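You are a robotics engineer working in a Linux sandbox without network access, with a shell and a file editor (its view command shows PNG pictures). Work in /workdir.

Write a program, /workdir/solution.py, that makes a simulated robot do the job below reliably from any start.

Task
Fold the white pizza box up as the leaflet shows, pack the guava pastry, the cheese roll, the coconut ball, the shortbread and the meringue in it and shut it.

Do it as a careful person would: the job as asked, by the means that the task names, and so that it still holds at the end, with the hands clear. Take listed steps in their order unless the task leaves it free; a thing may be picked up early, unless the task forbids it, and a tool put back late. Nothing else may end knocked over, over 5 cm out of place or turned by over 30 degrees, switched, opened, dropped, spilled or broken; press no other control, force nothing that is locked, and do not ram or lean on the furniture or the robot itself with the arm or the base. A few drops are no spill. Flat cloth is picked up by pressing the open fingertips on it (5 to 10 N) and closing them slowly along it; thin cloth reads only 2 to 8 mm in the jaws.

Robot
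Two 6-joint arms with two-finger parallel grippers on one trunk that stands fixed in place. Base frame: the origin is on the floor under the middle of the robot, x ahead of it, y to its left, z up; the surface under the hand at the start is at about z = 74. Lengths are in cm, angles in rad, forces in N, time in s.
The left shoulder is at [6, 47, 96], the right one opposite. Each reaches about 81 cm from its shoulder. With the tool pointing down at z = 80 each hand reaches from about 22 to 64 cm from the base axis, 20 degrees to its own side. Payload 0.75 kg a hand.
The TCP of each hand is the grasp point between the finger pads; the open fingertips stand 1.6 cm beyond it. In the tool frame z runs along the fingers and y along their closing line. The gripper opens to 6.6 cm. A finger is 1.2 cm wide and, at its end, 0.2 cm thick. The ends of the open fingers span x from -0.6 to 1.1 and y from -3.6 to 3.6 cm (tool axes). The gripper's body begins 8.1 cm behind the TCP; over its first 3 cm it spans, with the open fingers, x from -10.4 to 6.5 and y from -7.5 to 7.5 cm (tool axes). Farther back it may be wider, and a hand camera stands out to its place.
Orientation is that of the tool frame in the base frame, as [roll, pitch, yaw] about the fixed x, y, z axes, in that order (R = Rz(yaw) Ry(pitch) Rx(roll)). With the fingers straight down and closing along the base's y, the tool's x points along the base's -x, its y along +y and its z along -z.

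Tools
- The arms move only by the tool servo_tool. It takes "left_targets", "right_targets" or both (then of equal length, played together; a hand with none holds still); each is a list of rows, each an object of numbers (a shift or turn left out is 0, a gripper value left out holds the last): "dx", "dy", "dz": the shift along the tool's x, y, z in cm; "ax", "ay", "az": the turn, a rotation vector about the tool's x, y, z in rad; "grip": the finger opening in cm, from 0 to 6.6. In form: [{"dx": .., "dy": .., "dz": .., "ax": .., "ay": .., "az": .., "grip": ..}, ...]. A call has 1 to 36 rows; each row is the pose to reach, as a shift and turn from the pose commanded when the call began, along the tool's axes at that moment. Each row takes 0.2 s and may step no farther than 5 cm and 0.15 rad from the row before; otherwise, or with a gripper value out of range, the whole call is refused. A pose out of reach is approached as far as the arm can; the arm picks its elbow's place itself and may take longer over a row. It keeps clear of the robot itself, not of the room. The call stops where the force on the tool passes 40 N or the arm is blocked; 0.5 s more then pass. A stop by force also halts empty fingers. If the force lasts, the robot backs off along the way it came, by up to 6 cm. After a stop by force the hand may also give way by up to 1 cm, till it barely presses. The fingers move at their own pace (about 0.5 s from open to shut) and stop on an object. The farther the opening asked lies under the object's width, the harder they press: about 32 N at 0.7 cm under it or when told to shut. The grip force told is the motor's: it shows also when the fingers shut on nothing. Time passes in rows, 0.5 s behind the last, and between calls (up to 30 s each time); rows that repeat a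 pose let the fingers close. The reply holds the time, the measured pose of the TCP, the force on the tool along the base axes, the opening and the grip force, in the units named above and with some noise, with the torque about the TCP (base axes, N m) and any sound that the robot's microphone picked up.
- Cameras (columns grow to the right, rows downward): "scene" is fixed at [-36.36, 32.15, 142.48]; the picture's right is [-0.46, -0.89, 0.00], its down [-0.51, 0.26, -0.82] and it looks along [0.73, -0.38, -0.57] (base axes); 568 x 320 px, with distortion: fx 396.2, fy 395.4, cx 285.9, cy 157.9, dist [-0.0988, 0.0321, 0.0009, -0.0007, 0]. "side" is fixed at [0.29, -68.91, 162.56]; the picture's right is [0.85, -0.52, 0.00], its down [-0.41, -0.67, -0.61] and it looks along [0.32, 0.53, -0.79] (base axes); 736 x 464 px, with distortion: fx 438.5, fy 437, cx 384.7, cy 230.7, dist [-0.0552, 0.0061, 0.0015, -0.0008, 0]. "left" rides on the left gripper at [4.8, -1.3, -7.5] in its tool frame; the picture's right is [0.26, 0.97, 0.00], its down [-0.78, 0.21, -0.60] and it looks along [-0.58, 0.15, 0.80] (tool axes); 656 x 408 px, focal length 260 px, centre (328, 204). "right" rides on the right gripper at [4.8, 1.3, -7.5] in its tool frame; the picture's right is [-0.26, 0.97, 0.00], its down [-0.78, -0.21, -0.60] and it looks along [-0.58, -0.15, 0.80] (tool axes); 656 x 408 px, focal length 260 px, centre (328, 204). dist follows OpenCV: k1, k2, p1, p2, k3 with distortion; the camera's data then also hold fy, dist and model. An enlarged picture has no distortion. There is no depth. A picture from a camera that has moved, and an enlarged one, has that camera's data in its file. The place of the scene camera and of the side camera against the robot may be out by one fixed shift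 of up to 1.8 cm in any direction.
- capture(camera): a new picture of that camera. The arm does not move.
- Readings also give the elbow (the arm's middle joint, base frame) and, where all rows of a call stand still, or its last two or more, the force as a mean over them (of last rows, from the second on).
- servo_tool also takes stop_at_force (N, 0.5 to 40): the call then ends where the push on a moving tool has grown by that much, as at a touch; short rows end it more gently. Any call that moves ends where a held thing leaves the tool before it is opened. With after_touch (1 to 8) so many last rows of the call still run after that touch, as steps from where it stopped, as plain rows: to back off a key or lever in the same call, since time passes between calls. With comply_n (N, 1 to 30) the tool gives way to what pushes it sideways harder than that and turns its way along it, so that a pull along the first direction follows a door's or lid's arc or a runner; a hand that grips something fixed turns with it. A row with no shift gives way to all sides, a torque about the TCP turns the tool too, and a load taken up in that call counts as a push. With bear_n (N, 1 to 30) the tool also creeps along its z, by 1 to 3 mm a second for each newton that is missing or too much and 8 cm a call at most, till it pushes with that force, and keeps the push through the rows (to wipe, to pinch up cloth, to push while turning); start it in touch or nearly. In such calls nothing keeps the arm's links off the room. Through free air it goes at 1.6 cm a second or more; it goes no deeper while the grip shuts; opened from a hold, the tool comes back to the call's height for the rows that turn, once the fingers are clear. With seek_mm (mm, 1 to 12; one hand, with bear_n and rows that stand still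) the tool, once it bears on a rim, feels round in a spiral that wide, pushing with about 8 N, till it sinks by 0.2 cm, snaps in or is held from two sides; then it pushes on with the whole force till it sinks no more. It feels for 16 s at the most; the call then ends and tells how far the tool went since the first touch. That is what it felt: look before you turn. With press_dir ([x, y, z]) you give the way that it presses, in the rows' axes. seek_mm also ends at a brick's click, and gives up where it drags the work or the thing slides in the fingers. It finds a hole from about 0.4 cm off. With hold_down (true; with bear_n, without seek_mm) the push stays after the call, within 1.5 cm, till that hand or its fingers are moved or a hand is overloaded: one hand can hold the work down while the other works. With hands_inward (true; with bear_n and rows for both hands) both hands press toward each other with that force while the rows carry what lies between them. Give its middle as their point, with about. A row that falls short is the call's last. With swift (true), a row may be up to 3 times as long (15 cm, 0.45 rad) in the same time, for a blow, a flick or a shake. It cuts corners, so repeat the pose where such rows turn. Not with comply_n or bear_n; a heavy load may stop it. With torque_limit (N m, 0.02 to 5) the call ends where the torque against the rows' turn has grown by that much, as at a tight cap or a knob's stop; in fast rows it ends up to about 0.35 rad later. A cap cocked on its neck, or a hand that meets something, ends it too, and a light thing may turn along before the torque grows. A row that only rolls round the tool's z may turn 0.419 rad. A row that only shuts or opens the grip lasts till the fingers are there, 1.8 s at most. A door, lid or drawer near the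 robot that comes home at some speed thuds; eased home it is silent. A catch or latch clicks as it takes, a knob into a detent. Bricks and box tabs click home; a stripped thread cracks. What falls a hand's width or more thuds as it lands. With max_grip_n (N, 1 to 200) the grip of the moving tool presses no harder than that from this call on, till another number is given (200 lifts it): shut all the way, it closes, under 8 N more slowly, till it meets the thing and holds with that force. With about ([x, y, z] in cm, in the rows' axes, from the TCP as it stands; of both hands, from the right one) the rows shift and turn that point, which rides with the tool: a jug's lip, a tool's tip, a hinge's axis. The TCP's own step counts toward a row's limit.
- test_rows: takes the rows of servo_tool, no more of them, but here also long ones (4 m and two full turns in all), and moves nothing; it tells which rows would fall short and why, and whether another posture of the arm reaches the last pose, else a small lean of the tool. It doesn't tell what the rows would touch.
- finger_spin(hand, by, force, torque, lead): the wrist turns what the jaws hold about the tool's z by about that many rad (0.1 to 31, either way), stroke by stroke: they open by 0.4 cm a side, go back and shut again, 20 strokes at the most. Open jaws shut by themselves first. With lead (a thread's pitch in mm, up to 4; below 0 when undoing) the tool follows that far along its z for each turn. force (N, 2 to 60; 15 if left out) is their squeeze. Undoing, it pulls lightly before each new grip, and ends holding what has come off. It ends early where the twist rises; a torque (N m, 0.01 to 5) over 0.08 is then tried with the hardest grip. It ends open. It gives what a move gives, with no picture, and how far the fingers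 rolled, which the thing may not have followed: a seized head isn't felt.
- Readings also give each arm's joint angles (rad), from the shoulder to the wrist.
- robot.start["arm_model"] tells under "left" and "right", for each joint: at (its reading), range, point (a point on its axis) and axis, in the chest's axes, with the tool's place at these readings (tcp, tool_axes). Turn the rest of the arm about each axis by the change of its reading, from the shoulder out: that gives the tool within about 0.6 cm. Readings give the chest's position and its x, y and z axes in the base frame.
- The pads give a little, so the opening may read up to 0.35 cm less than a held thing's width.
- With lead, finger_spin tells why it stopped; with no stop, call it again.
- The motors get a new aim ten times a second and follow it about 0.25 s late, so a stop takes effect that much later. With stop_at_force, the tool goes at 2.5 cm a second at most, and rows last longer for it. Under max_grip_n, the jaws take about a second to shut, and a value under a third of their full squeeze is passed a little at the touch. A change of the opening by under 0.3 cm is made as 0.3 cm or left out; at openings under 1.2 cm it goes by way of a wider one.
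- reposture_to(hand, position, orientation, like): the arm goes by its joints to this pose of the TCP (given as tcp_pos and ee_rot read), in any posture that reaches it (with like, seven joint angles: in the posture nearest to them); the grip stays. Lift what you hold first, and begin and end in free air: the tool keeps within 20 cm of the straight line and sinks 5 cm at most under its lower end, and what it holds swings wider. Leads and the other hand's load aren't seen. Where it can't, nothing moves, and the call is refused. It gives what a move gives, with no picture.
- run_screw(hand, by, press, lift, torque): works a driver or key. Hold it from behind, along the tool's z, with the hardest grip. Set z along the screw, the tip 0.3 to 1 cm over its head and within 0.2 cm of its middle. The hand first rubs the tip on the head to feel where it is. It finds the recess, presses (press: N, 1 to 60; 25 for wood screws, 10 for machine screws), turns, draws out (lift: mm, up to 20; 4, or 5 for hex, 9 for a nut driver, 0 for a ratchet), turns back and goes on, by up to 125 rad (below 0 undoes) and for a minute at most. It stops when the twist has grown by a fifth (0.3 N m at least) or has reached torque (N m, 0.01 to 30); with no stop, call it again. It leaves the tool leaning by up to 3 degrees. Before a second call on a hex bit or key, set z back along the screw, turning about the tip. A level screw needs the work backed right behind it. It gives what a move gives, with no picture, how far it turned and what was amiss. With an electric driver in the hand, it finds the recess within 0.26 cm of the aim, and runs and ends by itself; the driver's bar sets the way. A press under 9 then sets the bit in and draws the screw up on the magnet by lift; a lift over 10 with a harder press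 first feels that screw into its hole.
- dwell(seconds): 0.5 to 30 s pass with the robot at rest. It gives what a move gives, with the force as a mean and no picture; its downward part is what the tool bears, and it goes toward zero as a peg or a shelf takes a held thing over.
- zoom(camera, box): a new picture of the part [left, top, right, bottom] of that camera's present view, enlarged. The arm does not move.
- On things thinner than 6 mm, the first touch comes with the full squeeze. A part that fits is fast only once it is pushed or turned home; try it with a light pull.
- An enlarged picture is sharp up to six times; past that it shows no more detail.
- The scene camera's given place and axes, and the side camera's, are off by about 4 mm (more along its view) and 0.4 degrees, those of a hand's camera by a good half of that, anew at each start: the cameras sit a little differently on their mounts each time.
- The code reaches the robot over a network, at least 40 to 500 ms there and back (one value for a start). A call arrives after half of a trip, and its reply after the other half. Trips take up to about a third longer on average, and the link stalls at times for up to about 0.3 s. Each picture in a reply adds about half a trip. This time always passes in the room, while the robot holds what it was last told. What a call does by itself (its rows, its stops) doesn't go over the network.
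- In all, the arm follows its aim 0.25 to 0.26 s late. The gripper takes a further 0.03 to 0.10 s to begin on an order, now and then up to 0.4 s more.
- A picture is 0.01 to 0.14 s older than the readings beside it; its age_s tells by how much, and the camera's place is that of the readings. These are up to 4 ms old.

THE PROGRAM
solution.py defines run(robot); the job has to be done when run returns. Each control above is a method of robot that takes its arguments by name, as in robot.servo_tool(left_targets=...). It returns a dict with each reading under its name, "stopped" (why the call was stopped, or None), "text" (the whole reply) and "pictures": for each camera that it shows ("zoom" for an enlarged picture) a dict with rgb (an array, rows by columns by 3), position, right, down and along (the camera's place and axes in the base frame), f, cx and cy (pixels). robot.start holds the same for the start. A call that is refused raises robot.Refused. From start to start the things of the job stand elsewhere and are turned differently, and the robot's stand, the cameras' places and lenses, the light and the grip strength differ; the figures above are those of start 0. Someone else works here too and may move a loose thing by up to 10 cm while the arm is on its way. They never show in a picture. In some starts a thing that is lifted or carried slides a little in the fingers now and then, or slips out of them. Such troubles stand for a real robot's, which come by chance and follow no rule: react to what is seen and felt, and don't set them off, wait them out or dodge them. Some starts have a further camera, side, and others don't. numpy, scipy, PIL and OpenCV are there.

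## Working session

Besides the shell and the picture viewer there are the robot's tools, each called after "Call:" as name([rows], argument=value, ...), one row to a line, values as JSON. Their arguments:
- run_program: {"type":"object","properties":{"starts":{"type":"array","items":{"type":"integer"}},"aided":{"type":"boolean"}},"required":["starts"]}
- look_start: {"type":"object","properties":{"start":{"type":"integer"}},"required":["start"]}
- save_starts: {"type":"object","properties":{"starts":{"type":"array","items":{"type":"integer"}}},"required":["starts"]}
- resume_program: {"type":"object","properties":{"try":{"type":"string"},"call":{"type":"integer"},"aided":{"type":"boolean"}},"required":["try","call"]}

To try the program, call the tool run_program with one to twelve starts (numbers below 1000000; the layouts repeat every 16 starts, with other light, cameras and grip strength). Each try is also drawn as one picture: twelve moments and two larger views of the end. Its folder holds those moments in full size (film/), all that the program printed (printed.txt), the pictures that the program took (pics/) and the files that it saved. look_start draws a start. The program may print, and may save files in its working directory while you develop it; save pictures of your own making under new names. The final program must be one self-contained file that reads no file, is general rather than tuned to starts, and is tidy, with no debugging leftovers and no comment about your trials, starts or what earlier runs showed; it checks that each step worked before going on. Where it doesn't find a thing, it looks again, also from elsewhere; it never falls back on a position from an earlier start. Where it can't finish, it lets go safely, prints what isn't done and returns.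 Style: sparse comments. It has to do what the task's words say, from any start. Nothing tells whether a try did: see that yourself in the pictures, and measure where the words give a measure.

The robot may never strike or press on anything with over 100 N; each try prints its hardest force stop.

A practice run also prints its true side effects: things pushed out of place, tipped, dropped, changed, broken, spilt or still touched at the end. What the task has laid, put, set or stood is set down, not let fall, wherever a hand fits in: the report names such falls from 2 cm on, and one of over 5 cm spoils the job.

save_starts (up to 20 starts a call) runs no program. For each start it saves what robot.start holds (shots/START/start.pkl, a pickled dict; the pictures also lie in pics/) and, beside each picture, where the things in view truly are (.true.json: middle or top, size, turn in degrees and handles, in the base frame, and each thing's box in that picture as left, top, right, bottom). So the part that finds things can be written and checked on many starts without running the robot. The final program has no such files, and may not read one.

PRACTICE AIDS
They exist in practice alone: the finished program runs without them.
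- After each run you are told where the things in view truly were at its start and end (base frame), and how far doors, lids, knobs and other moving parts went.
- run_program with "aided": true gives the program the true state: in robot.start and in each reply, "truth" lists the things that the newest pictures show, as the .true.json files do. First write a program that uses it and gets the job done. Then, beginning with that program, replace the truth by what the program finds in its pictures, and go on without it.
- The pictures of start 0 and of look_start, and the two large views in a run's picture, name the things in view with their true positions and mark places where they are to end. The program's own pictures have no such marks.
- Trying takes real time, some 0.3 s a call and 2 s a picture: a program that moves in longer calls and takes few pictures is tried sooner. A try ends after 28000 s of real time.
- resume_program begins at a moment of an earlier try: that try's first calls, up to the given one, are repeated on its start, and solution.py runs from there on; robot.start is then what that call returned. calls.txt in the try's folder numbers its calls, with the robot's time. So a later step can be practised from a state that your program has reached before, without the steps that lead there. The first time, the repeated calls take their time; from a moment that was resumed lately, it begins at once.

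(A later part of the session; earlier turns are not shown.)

```bash
cd /workdir; wc -l dev/*.py
```

```text
    20 dev/an1.py
    38 dev/an2.py
    19 dev/an3.py
     9 dev/an4.py
   125 dev/arm.py
    29 dev/base0.py
   122 dev/dbg.py
    42 dev/fingerfit.py
    37 dev/fit0.py
   232 dev/fold.py
   318 dev/hands.py
    63 dev/job.py
    20 dev/lay.py
   153 dev/lid.py
   192 dev/model.py
   282 dev/pack.py
    69 dev/pastry.py
   310 dev/rig.py
   178 dev/roll.py
    54 dev/scene.py
    16 dev/sheet.py
   145 dev/sim.py
    26 dev/tracing.py
    29 dev/util.py
  2528 total
```

```bash
cd /workdir; cat dev/model.py dev/job.py
```

```text
import numpy as np
import cv2
from scipy.spatial.transform import Rotation as Rot

THICK = 0.28
UP = np.array([0.0, 0.0, 1.0])


def rv(v):
    return Rot.from_rotvec(v).as_matrix()


def rvec(R):
    return Rot.from_matrix(R).as_rotvec()


def frame(R=np.eye(3), p=(0, 0, 0)):
    T = np.eye(4)
    T[:3, :3], T[:3, 3] = R, p
    return T


def apply(T, P):
    return np.asarray(P, float) @ T[:3, :3].T + T[:3, 3]


def turn_about(point, vec):
    R = rv(vec)
    return frame(R, np.asarray(point, float) - R @ np.asarray(point, float))


def both(half):
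    return half + [(-x, y) for x, y in half[::-1]]


def make_panels():
    """name: (parent, point on the crease, way the panel lies from it, flat outline)"""
    p = {
        'base': (None, (0, 0), (0, 1), both([(11.15, -9.65), (11.15, 9.65)])),
        'front': ('base', (0, 9.65), (0, 1), both([(11.25, 9.65), (11.25, 14.45)])),
        'top': ('front', (0, 14.45), (0, 1), both([(10.87, 14.45), (10.85, 15.14)])),
        'inner': ('top', (0, 15.14), (0, 1), both([(10.85, 15.14), (10.55, 19.72)])),
        'back': ('base', (0, -9.65), (0, -1), both([(11.15, -14.45), (11.15, -9.65)])),
        'lid': ('back', (0, -14.45), (0, -1), both([(10.7, -32.78), (10.7, -14.45)])),
        'flap': ('lid', (0, -32.78), (0, -1), both([(9.03, -36.9), (10.22, -32.78)])),
    }
    wing = [(10.7, -32.22), (14.7, -30.7), (14.7, -19.55), (13.95, -18.0), (13.1, -16.75),
            (12.25, -15.85), (11.45, -15.3), (10.7, -15.12)]
    front_ear = [(11.45, 9.32), (15.73, 9.32), (15.73, 13.27), (14.7, 15.3), (11.45, 15.3)]
    back_ear = [(11.45, -14.95), (14.75, -14.95), (15.73, -12.95), (15.73, -9.32), (11.45, -9.32)]
    side = [(11.15, -9.38), (15.95, -9.38), (15.95, 9.38), (11.15, 9.38)]
    for s, n in ((1, '+'), (-1, '-')):
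        def put(poly):
            return [(s * x, y) for x, y in poly[::s]]
        p['side' + n] = ('base', (s * 11.15, 0), (s, 0), put(side))
        p['fear' + n] = ('side' + n, (s * 13.6, 9.32), (0, 1), put(front_ear))
        p['bear' + n] = ('side' + n, (s * 13.6, -9.32), (0, -1), put(back_ear))
        p['wing' + n] = ('lid', (s * 10.65, -23.6), (s, 0), put(wing))
    return p


PANELS = make_panels()
SLOTS = [[(s * x, y) for x, y in [(4.34, 8.75), (4.34, 9.2), (7.96, 9.2), (7.96, 8.75)][::s]]
         for s in (1, -1)]


def panel_frames(folds):
    """Where each panel's flat coordinates lie in the box frame, for folds in degrees."""
    F = {'base': frame(p=(0, 0, THICK / 2))}
    for name, (parent, point, way, _) in PANELS.items():
        if parent:
            axis = np.array([way[1], -way[0], 0.0]) * np.radians(folds.get(name, 0.0))
            F[name] = F[parent] @ turn_about((*point, 0), axis)
    return F


def make_prisms():
    out = {}
    for name, (_, _, _, poly) in PANELS.items():
        a = np.array(poly)
        d = np.roll(a, -1, 0) - a
        n = np.c_[d[:, 1], -d[:, 0], 0 * d[:, 0]] / np.linalg.norm(d, axis=1)[:, None]
        out[name] = (np.vstack([UP, -UP, n]), np.r_[THICK / 2, THICK / 2, (n[:, :2] * a).sum(1)])
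    return out


PRISMS = make_prisms()


def cast(F, eye, rays):
    """Depth, panel number and face normal where each ray meets the box."""
    depth = np.full(len(rays), np.inf)
    which = np.full(len(rays), -1)
    face = np.zeros(len(rays), int)
    normal = np.zeros((len(rays), 3))
    for k, (name, (n, d)) in enumerate(PRISMS.items()):
        n = n @ F[name][:3, :3].T
        gap = d + n @ (F[name][:3, 3] - eye)
        rate = rays @ n.T
        t = gap / np.where(abs(rate) < 1e-9, 1e-9, rate)
        entry = np.where(rate < 0, t, -np.inf)
        near, far = entry.max(1), np.where(rate >= 0, t, np.inf).min(1)
        hit = (near < far) & (near > 0) & (near < depth)
        depth[hit], which[hit], face[hit] = near[hit], k, entry.argmax(1)[hit]
        normal[hit] = n[face[hit]]
    return depth, which, face, normal


def make_samples(step=0.45):
    names, pts, outs, slot = [], [], [], []
    polys = [(n, v[3], False) for n, v in PANELS.items()] + [('base', s, True) for s in SLOTS]
    for name, poly, is_slot in polys:
        a = np.array(poly)
        for p, q in zip(a, np.roll(a, -1, 0)):
            length = np.linalg.norm(q - p)
            n = max(1, int(length / step))
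            for u in (np.arange(n) + 0.5) / n:
                names.append(name)
                pts.append([*(p + u * (q - p)), 0])
                outs.append([(q - p)[1] / length, -(q - p)[0] / length, 0])
                slot.append(is_slot)
    index = np.array([list(PANELS).index(n) for n in names])
    return index, np.array(pts), np.array(outs), np.array(slot)


S_PANEL, S_POINT, S_OUT, S_SLOT = make_samples()


class View:
    """A picture with its camera; pose is the camera's frame (right, down, along)."""

    def __init__(self, pic):
        self.rgb = np.asarray(pic['rgb'])
        self.h, self.w = self.rgb.shape[:2]
        self.K = np.array([[pic['f'], 0, pic['cx'] - 0.5],
                           [0, pic.get('fy', pic['f']), pic['cy'] - 0.5], [0, 0, 1.0]])
        self.dist = np.array(pic['dist'] if pic.get('dist') is not None else np.zeros(5), float)
        axes = np.c_[pic['right'], pic['down'], pic['along']]
        self.pose = frame(Rot.from_matrix(axes).as_matrix(), pic['position'])

    def project(self, pose, P):
        Q = (np.asarray(P, float) - pose[:3, 3]) @ pose[:3, :3]
        z = np.maximum(Q[..., 2], 1e-3)
        x, y = Q[..., 0] / z, Q[..., 1] / z
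        k1, k2, p1, p2, k3 = self.dist
        r = np.minimum(x * x + y * y, 2.0)
        g = 1 + r * (k1 + r * (k2 + r * k3))
        x, y = x * g + 2 * p1 * x * y + p2 * (r + 2 * x * x), y * g + p1 * (r + 2 * y * y) + 2 * p2 * x * y
        return np.stack([self.K[0, 2] + self.K[0, 0] * x, self.K[1, 2] + self.K[1, 1] * y], -1)

    def rays(self, pose, uv):
        xy = cv2.undistortPoints(np.asarray(uv, float).reshape(-1, 1, 2), self.K, self.dist)[:, 0]
        d = np.c_[xy, np.ones(len(xy))] @ pose[:3, :3].T
        return d / np.linalg.norm(d, axis=1)[:, None]

    def inside(self, uv, margin=2):
        return ((uv[..., 0] >= margin) & (uv[..., 0] < self.w - 1 - margin)
                & (uv[..., 1] >= margin) & (uv[..., 1] < self.h - 1 - margin))


def place_samples(F, index, local):
    M = np.array([F[n] for n in PANELS])[index]
    return np.einsum('nij,nj->ni', M[:, :3, :3], local) + M[:, :3, 3]


def visible_edges(view, pose, folds):
    """Edge points of the faces that the camera sees: panel, flat place, pixel, normal, kind."""
    F = panel_frames(folds)
    eye = pose[:3, 3]
    facing = np.array([np.sign((eye - F[n][:3, 3]) @ F[n][:3, 2]) for n in PANELS])
    local = S_POINT + np.outer(facing[S_PANEL], UP) * THICK / 2
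    P = place_samples(F, S_PANEL, local)
    uv = view.project(pose, P)
    along = view.project(pose, place_samples(F, S_PANEL, local + 0.05 * np.cross(UP, S_OUT))) - uv
    out = view.project(pose, place_samples(F, S_PANEL, local + 0.05 * S_OUT)) - uv
    n = np.c_[along[:, 1], -along[:, 0]] / (np.linalg.norm(along, axis=1)[:, None] + 1e-9)
    n *= np.sign((n * out).sum(1))[:, None]
    keep = np.flatnonzero(view.inside(uv) & ((P - eye) @ pose[:3, 2] > 2))
    if not len(keep):
        return S_PANEL[keep], local[keep], uv[keep], n[keep], keep
    _, which, face, normal = cast(F, eye, view.rays(pose, uv[keep] - 1.2 * n[keep]))
    d1, _, face1, normal1 = cast(F, eye, view.rays(pose, uv[keep] + 1.2 * n[keep]))
    d2, _, _, _ = cast(F, eye, view.rays(pose, uv[keep] + (2 + view.K[0, 0] * THICK / np.linalg.norm(P[keep] - eye, axis=1))[:, None] * n[keep]))
    own = (which == S_PANEL[keep]) & (face < 2)
    behind = d1 - np.linalg.norm(P[keep] - eye, axis=1)
    free = np.isinf(d1) | ((face1 >= 2) & np.isinf(d2)) | S_SLOT[keep]
    step = (behind > 1.0) | (face1 >= 2)
    bend = (normal * normal1).sum(1) < 0.8
    kind = np.where(free, 0, np.where(step, 1, np.where(bend, 2, -1)))
    ok = own & (kind >= 0)
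    keep = keep[ok]
    return S_PANEL[keep], local[keep], uv[keep], n[keep], kind[ok]
from pack import *


class Job(Packer):
    def fold_sides(self):
        for name in ('side+', 'side-'):
            self.crease(name, 78, 147)

    def fold_ears(self):
        for name in ('fear+', 'bear+', 'bear-', 'fear-'):
            self.tuck_ear(name)

    def fold_front(self):
        self.crease('top', 73)
        if self.folds['inner'] > self.folds['top']:
            self.crease('top', 80)
        self.crease('front', 33)

    def fold_lid(self):
        for name in ('wing-', 'wing+', 'flap'):
            self.crease(name, 83)
        for name in ('bear+', 'bear-'):
            self.press_ear(name)

    def retreat(self):
        """Put down what is held, and bring both hands up and away from the box."""
        if self.load:
            self.put_back()
        for side in ('left', 'right'):
            if self.arms[side].pose()[2, 3] < TABLE + 9:
                self.back_off(side, 7, WIDE if side == 'right' else None)
            self.park(side)

    def work(self):
        """Do the steps in turn, each again after a fresh look if it fails. Gives what is not done."""
        steps = [('finding the box', self.survey), ('folding the sides up', self.fold_sides),
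                 ('folding the ears in', self.fold_ears), ('raising the front wall', self.fold_front),
                 ('rolling the front wall in', self.roll_in), ('creasing the wings and the flap', self.fold_lid),
                 ('raising the lid', self.raise_lid), ('packing the pastries', self.pack), ('shutting the lid', self.shut_lid)]
        troubles = (Unfinished, OutOfReach, self.robot.Refused)
        failures = 0
        while steps and failures < 3:
            try:
                if failures:
                    self.retreat()
                    self.overview()
                steps[0][1]()
                self.note('DONE ' + steps[0][0])
                steps, failures = steps[1:], 0
            except troubles as trouble:
                print(f'{steps[0][0]}: {trouble}')
                self.note(f'TROUBLE {steps[0][0]}: {trouble!r}')
                failures += 1
        try:
            self.retreat()
        except troubles as trouble:
            print(f'clearing the hands: {trouble}')
        return [name for name, _ in steps]


def run(robot):
    left = Job(robot).work()
    print('Not done: ' + ', '.join(left) if left else 'The box is folded, packed and shut.')
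```

```bash
cd /workdir; cat dev/arm.py dev/rig.py
```

```text
from model import *

TABLE = 74.0
TIP = np.array([0.3, 0.0, 1.6])
DOWN = np.diag([-1.0, 1.0, -1.0])
JOINTS = [0, 1, 3, 4, 5, 6]
STIFFNESS = 100 * np.array([74.0, 230, 222, 47, 170, 10])
MOUNT = {'left': frame(rv([-0.543, -0.418, 1.264]), [4.76, -1.258, -7.504]),
         'right': frame(rv([-0.448, -0.582, 1.760]), [4.775, 1.262, -7.464])}


def inv(T):
    return frame(T[:3, :3].T, -T[:3, :3].T @ T[:3, 3])


def gap(A, B):
    """Shift and turn that take pose A to pose B, in the outer frame's axes."""
    return np.r_[B[:3, 3] - A[:3, 3], rvec(B[:3, :3] @ A[:3, :3].T)]


def nudge(T, d):
    return frame(rv(d[3:]) @ T[:3, :3], T[:3, 3] + d[:3])


class Arm:
    """Kinematics of one arm. Poses are those of the point between the fingertips."""

    def __init__(self, side, start):
        m = start['arm_model'][side]
        chest = frame(np.array(start['chest axes']).T, start['chest position'])
        self.side = side
        self.at = np.array(m['at'])[JOINTS]
        self.range = np.array(m['range'])[JOINTS]
        self.point = apply(chest, np.array(m['point'])[JOINTS])
        self.axis = np.array(m['axis'])[JOINTS] @ chest[:3, :3].T
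        self.axis /= np.linalg.norm(self.axis, axis=1)[:, None]
        self.cross = [np.cross(np.eye(3), a) for a in self.axis]
        self.home = chest @ frame(Rot.from_matrix(np.array(m['tool_axes']).T).as_matrix(), m['tcp'])
        self.cal = np.zeros(15)
        self.band = np.radians([0.2, 0.55, 0.5, 0.25, 0.2, 0.35])
        self.bias = np.zeros(6)
        self.doubt = np.tile(np.diag(np.radians([0.4, 0.15]) ** 2), (6, 1, 1))
        self.read(start)
        self.settle()
        self.grip = self.opening

    def settle(self):
        """Take the reading as the command, as the robot does after a stop."""
        self.aim, self.sent = self.q.copy(), self.chain(self.q)[0]
        self.way, self.push, self.led = np.zeros(6), np.zeros(6), np.zeros(6)
        self.doubt[:, 0, 0] += np.radians(0.4) ** 2

    def lead(self, q, push):
        """How far the joints' commands must lie ahead for a force and torque at the tips."""
        if not push.any():
            return np.zeros(6)
        T, J, _ = self.chain(q)
        return J.T @ np.r_[push[:3], push[3:] + np.cross(T[:3, :3] @ TIP, push[:3])] / STIFFNESS

    def chain(self, q):
        R, p = np.eye(3), np.zeros(3)
        axes, points = np.zeros((6, 3)), np.zeros((6, 3))
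        for i, a in enumerate(q - self.at):
            axes[i], points[i] = R @ self.axis[i], R @ self.point[i] + p
            K = self.cross[i]
            R = R @ (np.eye(3) + np.sin(a) * K + (1 - np.cos(a)) * K @ K)
            p = points[i] - R @ self.point[i]
        T = frame(R, p) @ self.home
        return T, np.vstack([np.cross(axes, T[:3, 3] - points).T, axes.T]), points

    def invert(self, T, q, steps=12):
        for _ in range(steps):
            now, J, _ = self.chain(q)
            e = gap(now, T) * [1, 1, 1, 20, 20, 20]
            if e @ e < 1e-5:
                break
            J = J * np.array([1, 1, 1, 20, 20, 20])[:, None]
            step = np.linalg.solve(J.T @ J + 0.05 * np.eye(6), J.T @ e)
            q = q + step / max(1.0, abs(step).max() / 0.4)
        return q, np.linalg.norm(e)

    def read(self, reply):
        s = self.side
        T = frame(Rot.from_euler('xyz', reply[s + '_ee_rot']).as_matrix(), reply[s + '_tcp_pos'])
        joints = np.array(reply[s + '_joint angles'])[JOINTS]
        self.q = (joints + self.invert(T, joints)[0]) / 2
        self.opening = reply[s + '_opening']
        self.force = np.array(reply[s + '_wrist_force'])

    def tool(self, q, cal=None):
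        cal = self.cal if cal is None else cal
        return frame(p=cal[12:]) @ self.chain(q + cal[:6])[0]

    def camera(self, cal=None):
        cal = self.cal if cal is None else cal
        return self.tool(self.q, cal) @ nudge(MOUNT[self.side], np.r_[cal[6:9], cal[9:12]])

    def pose(self, q=None):
        return self.tool(self.q if q is None else q) @ frame(p=TIP)

    def solve(self, T, q, steps=12):
        q, miss = self.invert(frame(p=-self.cal[12:]) @ T @ frame(p=-TIP), q + self.cal[:6], steps)
        return q - self.cal[:6], miss

    def allows(self, q):
        return bool((q > self.range[:, 0] + 0.04).all() and (q < self.range[:, 1] - 0.04).all() and q[2] > 0.36 and q[4] > 0.17)

    def slack(self, T):
        """About how far the wrist would lie within the arm's length."""
        return 61.5 - np.linalg.norm(T[:3, 3] - 21.6 * T[:3, 2] - self.point[1])

    def spans(self, T):
        return self.slack(T) > 0

    def posture(self, T):
        """Joint angles for a pose with the elbow up and the wrist not flipped, or None."""
        if not self.spans(T):
            return None
        wrist = T[:3, 3] - 21.6 * T[:3, 2] - self.point[1]
        swing = np.arctan2(wrist[1], wrist[0]) * np.sign(self.axis[0][2])
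        q = np.array([swing, 0.3, 1.3, 0.0, 1.5, 0.0])
        q[5] = rvec(self.pose(q)[:3, :3].T @ T[:3, :3])[2]
        q, miss = self.solve(T, q, 40)
        q[5] = (q[5] + np.pi) % (2 * np.pi) - np.pi
        return q if miss < 0.1 and self.allows(q) else None
from arm import *
import time

FOLDS = [n for n in PANELS if n != 'base']
CAL = {'right': slice(0, 15), 'left': slice(15, 30)}
CAM = {'scene': slice(30, 36), 'side': slice(36, 42)}
BOX, FOLD = slice(42, 45), slice(45, 45 + len(FOLDS))


def sample(img, uv):
    uv = uv.astype(np.float32)
    return cv2.remap(img, uv[..., 0], uv[..., 1], cv2.INTER_LINEAR, borderMode=cv2.BORDER_REPLICATE)


def finger_edges(opening):
    rows = []
    a, b = np.array([0.8, opening / 2 + 0.015, 1.6]), np.array([-0.21, opening / 2 + 0.015, 1.6])
    for s in (1, -1):
        for p, d, u in ((a, b - a, np.linspace(0.25, 0.75, 6)),
                        (b, [-1.747, 0.471, -5], np.linspace(0.08, 0.85, 14)),
                        (a + [0, 0.15, 0], [0.989, 2.234, -5], np.linspace(0.08, 0.6, 12))):
            rows.append(np.c_[p + np.outer(u, d), np.tile(d, (len(u), 1))] * [1, s, 1, 1, s, 1])
    return np.vstack(rows)


def finger_mask(view, mount, opening, loaded=False):
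    mask = np.zeros((view.h, view.w), np.uint8)
    if loaded:
        uv = view.project(mount, [(x, y * opening / 2, z) for x in (-3, 3.6) for y in (-1, 1) for z in (-0.8, 2)])
        cv2.fillConvexPoly(mask, cv2.convexHull(uv.astype(np.int32)), 1)
    for s in (1, -1):
        pts = [(x, s * (opening / 2 + y), z) for z, xs, ys in
               ((1.6, (-0.21, 0.8), (0, 0.2)), (-3.0, (-1.85, 1.75), (0.4, 2.3)),
                (-5.0, (-2.7, 2.5), (0.6, 3.1)), (-7.5, (-2.7, 2.0), (0.6, 3.1)))
               for x in xs for y in ys]
        uv = np.clip(view.project(mount, pts), -3000, 3000)
        cv2.fillConvexPoly(mask, cv2.convexHull(uv.astype(np.int32)), 1)
    return cv2.dilate(mask, np.ones((7, 7), np.uint8))


class Edges:
    """Edge strengths of a picture along given normals."""

    def __init__(self, view, mask=None):
        rgb = cv2.GaussianBlur(view.rgb.astype(np.float32), (0, 0), 0.7)
        white = rgb.min(2)
        top = np.percentile(white, 98)
        self.view = view
        self.white = (white / top).astype(np.float32)
        self.hidden = (np.zeros_like(white) if mask is None else mask).astype(np.float32)
        dark = (rgb.max(2) < 0.3 * top).astype(np.uint8)
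        dark = cv2.morphologyEx(dark, cv2.MORPH_OPEN, np.ones((7, 7), np.uint8))
        self.hidden = np.maximum(self.hidden, cv2.dilate(dark, np.ones((3, 3), np.uint8)))

    def profile(self, uv, n, kind, reach):
        s = np.arange(-reach - 2, reach + 2.01, 0.5)
        pts = uv[:, None] + s[None, :, None] * n[:, None]
        w = sample(self.white, pts)
        inner, outer = w[:, 2:-6], w[:, 6:-2]
        g = (inner - outer) / np.maximum(np.maximum(inner, outer), 0.4)
        g = np.where(kind[:, None] == 0, g, abs(g) * 2)
        seen = (sample(self.hidden, pts[:, 4:-4]) < 0.1) & self.view.inside(pts[:, 4:-4])
        return s[4:-4], np.where(seen & (w[:, :-8] > 0.3), np.minimum(g, 0.35) + 0.05 * g, 0), seen

    def match(self, uv, n, kind, reach):
        s, g, seen = self.profile(uv, n, kind, reach)
        k = np.clip((g * np.exp(-0.5 * (s / reach) ** 2)).argmax(1), 1, len(s) - 2)
        r = np.arange(len(k))
        wide = sample(self.white, uv[:, None] + (s[k][:, None] + np.arange(-2.5, 2.6, 0.5))[..., None] * n[:, None])
        slope = wide[:, :-1] - wide[:, 1:]
        slope = np.maximum(slope * np.sign(slope[:, 3:7].sum(1))[:, None], 0) ** 2 + 1e-9
        off = s[k] + slope @ np.arange(-2.25, 2.3, 0.5) / slope.sum(1)
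        return off, g[r, k] > 0.08, seen[:, len(s) // 2]


class Rig:
    def __init__(self, robot):
        self.robot = robot
        self.arms = {s: Arm(s, robot.start) for s in CAL}
        self.x = np.zeros(FOLD.stop)
        arm = [0.02, 0.01, 0.01, 0.06, 0.06, 0.06] + [0.2] * 3 + [0.004] * 3
        self.P = np.diag(np.square(arm + [0.01, 0.01, 0.3] + arm + [1.0, 1.0, 0.3]
                                   + ([1.5] * 3 + [0.008] * 3) * 2 + [1.5, 1.5, 0.05] + [0.1] * len(FOLDS)))
        self.reply = robot.start
        self.load = None
        self.clicks = 0

    def box(self, x=None):
        bx, by, turn = (self.x if x is None else x)[BOX]
        return frame(rv([0, 0, turn]), [bx, by, TABLE])

    @property
    def folds(self):
        return dict(zip(FOLDS, self.x[FOLD]))

    def expect(self, name, angle, spread):
        i = FOLD.start + FOLDS.index(name)
        self.x[i] = angle
        self.P[i, :] = self.P[:, i] = 0
        self.P[i, i] = spread ** 2

    def loosen(self, shift, turn):
        self.P[BOX, BOX] += np.diag([shift, shift, turn]) ** 2

    def store(self, x, P):
        self.x, self.P = x, (P + P.T) / 2
        for s, arm in self.arms.items():
            arm.cal = x[CAL[s]]

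    def eye(self, camera, view, x):
        if camera in CAL:
            return inv(self.box(x)) @ self.arms[camera].camera(x[CAL[camera]])
        return inv(self.box(x)) @ nudge(view.pose, x[CAM[camera]])

    def picture(self, camera):
        return View(self.robot.capture(camera=camera)['pictures'][camera])

    def hidden(self, camera, view):
        if camera not in CAL:
            return np.zeros((view.h, view.w), np.uint8)
        arm = self.arms[camera]
        return finger_mask(view, nudge(MOUNT[camera], arm.cal[6:12]), arm.opening, self.load == camera)

    def fit_mount(self, side, view):
        arm, part = self.arms[side], slice(CAL[side].start + 6, CAL[side].start + 12)
        E = finger_edges(arm.opening)
        value = cv2.GaussianBlur(view.rgb.astype(np.float32).max(2), (0, 0), 0.6)
        d, prior = self.x[part].copy(), np.linalg.inv(self.P[part, part])
        for reach in (16, 8, 4, 3):
            def pixels(d, pts=E[:, :3]):
                return view.project(nudge(MOUNT[side], d), pts)
            uv = pixels(d)
            t = pixels(d, E[:, :3] + 0.01 * E[:, 3:]) - uv
            n = np.c_[t[:, 1], -t[:, 0]] / np.linalg.norm(t, axis=1)[:, None]
            core = np.repeat(pixels(d, [[0, s * (arm.opening / 2 + 0.5), -1] for s in (1, -1)]), len(E) // 2, 0)
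            n *= np.sign(((uv - core) * n).sum(1))[:, None]
            s = np.arange(-reach - 1, reach + 1.01, 0.25)
            p = sample(value, uv[:, None] + s[None, :, None] * n[:, None])
            g = np.where(p[:, :-8] < 110, p[:, 8:] - p[:, :-8], 0)
            ok = (g.max(1) > 30) & view.inside(uv)
            target = uv + s[4:-4][g.argmax(1)][:, None] * n
            for _ in range(3):
                e = ((pixels(d) - target) * n).sum(1)
                J = np.stack([((pixels(d + h) - pixels(d)) * n).sum(1) / 1e-4 for h in 1e-4 * np.eye(6)], 1)
                scale = max(0.6, reach / 5)
                w = ok / (scale ** 2 + e ** 2) * 0.3
                H = J.T @ (J * w[:, None]) + prior
                d = d - np.linalg.solve(H, J.T @ (w * e) + prior @ (d - self.x[part]))
        if (ok & (abs(e) < 1)).sum() < 30:
            return False
        self.x[part] = d
        self.P[part, part] = np.linalg.inv(H) + np.diag([0.03] * 3 + [0.0] * 3) ** 2
        self.store(self.x, self.P)
        return True

    def fit(self, camera, view, guess, P, reaches):
        """Fit the box to one picture; gives the new state, its covariance and the match."""
        edges = Edges(view, self.hidden(camera, view))
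        pose0, folds0 = self.eye(camera, view, self.x), guess[FOLD]
        m = 6 + len(FOLDS)
        G = np.zeros((m, len(self.x)))
        G[6:, FOLD] = np.eye(len(FOLDS))
        for i in np.r_[CAL.get(camera) or CAM[camera], BOX]:
            x = self.x.copy()
            x[i] += 1e-5
            G[:6, i] = gap(pose0, self.eye(camera, view, x)) / 1e-5
        S = G @ P @ G.T + np.diag([0.04] * 3 + [0.0015] * 3 + [0.3] * len(FOLDS)) ** 2
        prior = np.linalg.inv(S)
        y = np.r_[gap(pose0, self.eye(camera, view, guess)), 0 * folds0]
        free = list(range(6)) + [i for i in range(6, m) if S[i, i] > 0.5]

        def unpack(y):
            return nudge(pose0, y[:6]), dict(zip(FOLDS, folds0 + y[6:]))

        for reach in reaches:
            index, local, uv, n, kind = visible_edges(view, *unpack(y))
            if len(index) < 10:
                return None
            off, found, seen = edges.match(uv, n, kind, reach)
            target = uv + off[:, None] * n

            def misfit(y):
                pose, folds = unpack(y)
                return ((view.project(pose, place_samples(panel_frames(folds), index, local)) - target) * n).sum(1)

            e = misfit(y)
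            J = np.zeros((len(e), m))
            for i in free:
                J[:, i] = (misfit(y + 1e-4 * np.eye(m)[i]) - e) / 1e-4
            scale, step = max(0.7, reach / 4), np.zeros(m)
            for _ in range(5):
                w = found * np.where(kind == 0, 0.3, 0.15) / (1 + ((e + J @ step) / scale) ** 2) ** 2 / scale ** 2
                H = J.T @ (J * w[:, None]) + prior
                step = -np.linalg.solve(H, J.T @ (w * e) + prior @ y)
            y, e = y + step, e + J @ step
        gain = P @ G.T @ prior
        good = found & (abs(e) < 1.5)
        outline = seen & (kind == 0)
        missed, there = (np.bincount(index[k], minlength=len(PANELS)) for k in (outline & ~good, outline))
        return dict(missing=[list(PANELS)[i] for i in np.argsort(-missed) if i and missed[i] > max(5, 0.45 * there[i])],
                    x=np.r_[self.x[:FOLD.start], folds0] + gain @ y, P=P - gain @ (S - np.linalg.inv(H)) @ gain.T, before=P,
                    score=good.sum() - 1.5 * (seen & ~good).sum() - y @ prior @ y / 2,
                    count=int(good.sum()), share=(good & outline).sum() / max(1, outline.sum()),
                    surprise=float(y @ prior @ y), pose=unpack(y)[0], folds=unpack(y)[1])

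    def plan(self, arm, path, speed=2.5, spin=0.11):
        """Rows of joint angles, opening and push through (pose, opening[, push]) points."""
        rows, q, last, grip, push = [], arm.aim, arm.pose(arm.aim), arm.grip, arm.push
        for T, opening, *more in path:
            d = gap(last, T)
            load = more[0] if more else np.zeros(6)
            opening = grip if opening is None else opening
            n = max(1, int(np.ceil(max(np.linalg.norm(d[:3]) / speed, np.linalg.norm(d[3:]) / spin,
                                       np.linalg.norm((load - push)[:3]) / 7) - 0.01)))
            u0 = 0.0
            for end in np.arange(1, n + 1) / n:
                while u0 < end:
                    u = end
                    ahead, miss = arm.solve(nudge(last, d * u), q)
                    parts = np.ceil(abs(ahead - q).max() / (1.6 * spin))
                    if parts > 1:
                        u = u0 + (end - u0) / parts
                        ahead, miss = arm.solve(nudge(last, d * u), q)
                    if miss > 0.1 or not arm.allows(ahead) or len(rows) > 400:
                        raise OutOfReach(f'{arm.side} hand: {T[:3, 3].round(1)}')
                    q, u0 = ahead, u
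                    rows.append((q, grip + (opening - grip) * u, push + (load - push) * u))
            last, grip, push = T, opening, load
        return rows

    def send(self, plans, **options):
        """Play joint rows, leading each joint by its friction band and by the push wanted."""
        total = max(len(p) for p in plans.values())
        for first in range(0, total, 34):
            targets, last = {}, {}
            for side, rows in plans.items():
                arm, out, before = self.arms[side], [], np.eye(4)
                for k in range(first, min(first + 34, total)):
                    q, grip, push = rows[min(k, len(rows) - 1)]
                    lead = arm.lead(q, push)
                    arm.way = np.clip(arm.way + (q + lead - arm.aim - arm.led) / np.radians(0.15), -1, 1)
                    T = arm.chain(q + lead + arm.bias + arm.band * arm.way)[0]
                    arm.aim, arm.grip, arm.push, arm.led = q, grip, push, lead
                    d = gap(np.eye(4), inv(arm.sent) @ T)
                    step = gap(before, frame(rv(d[3:]), d[:3]))
                    step /= max(1.0, np.linalg.norm(step[:3]) / 4.9, np.linalg.norm(step[3:]) / 0.147)
                    before = nudge(before, step)
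                    d, T = gap(np.eye(4), before), arm.sent @ before
                    out.append(dict(zip(('dx', 'dy', 'dz', 'ax', 'ay', 'az', 'grip'),
                                        map(float, [*d, np.clip(grip, 0, 6.6)]))))
                targets[side + '_targets'], last[side] = out + out[-1:], T
            self.reply = self.robot.servo_tool(**targets, **options)
            self.clicks += self.reply['text'].count('click')
            for side, arm in self.arms.items():
                arm.read(self.reply)
                arm.sent = last.get(side, arm.sent)
            if self.reply['stopped'] or 'out of reach' in self.reply['text']:
                for side in plans:
                    self.arms[side].settle()
                return False
        return True

    def move(self, side, path, speed=2.5, spin=0.11, **options):
        return self.send({side: self.plan(self.arms[side], path, speed, spin)}, **options)

    def route(self, side, poses, opening=None, straight=True):
        """Straight lines or the joints' own arcs through free air, the wrist turning within its range."""
        arm = self.arms[side]
        path, q = [], arm.aim
        for T in poses:
            goal = arm.posture(T)
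            if goal is None:
                raise OutOfReach(f'{side} hand: {T[:3, 3].round(1)}')
            p0 = arm.pose(q)[:3, 3]
            n = int(abs(goal - q)[3:].max() / 0.5 if straight else abs(goal - q).max() / 0.1) + 1
            for u in np.arange(1, n + 1) / n:
                P = arm.pose(q + u * (goal - q))
                path.append((frame(P[:3, :3], p0 + u * (T[:3, 3] - p0)) if straight else P, opening))
            q = goal
        return path

    def travel(self, side, poses, opening=None, speed=3.8):
        arm = self.arms[side]
        try:
            rows = self.plan(arm, self.route(side, poses, opening), speed, 0.125)
        except OutOfReach:
            rows = self.plan(arm, self.route(side, poses, opening, False), speed, 0.125)
        ok = self.send({side: rows})
        if ok:
            self.learn(side)
        return ok

    def learn(self, side):
        """In free air, what is left between aim and reading is the servo's own error."""
        arm = self.arms[side]
        for j in range(6):
            h = np.array([1.0, arm.way[j]])
            P = arm.doubt[j] + np.diag(np.radians([0.08, 0.02]) ** 2)
            gain = P @ h / (h @ P @ h + np.radians(0.12) ** 2)
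            arm.bias[j], arm.band[j] = [arm.bias[j], arm.band[j]] + gain * (arm.aim[j] - arm.q[j])
            arm.doubt[j] = P - np.outer(gain, h @ P)
        arm.band = np.clip(arm.band, 0.001, 0.02)

    def error(self, side):
        arm = self.arms[side]
        return gap(arm.pose(arm.aim), arm.pose())


class OutOfReach(Exception):
    pass
```

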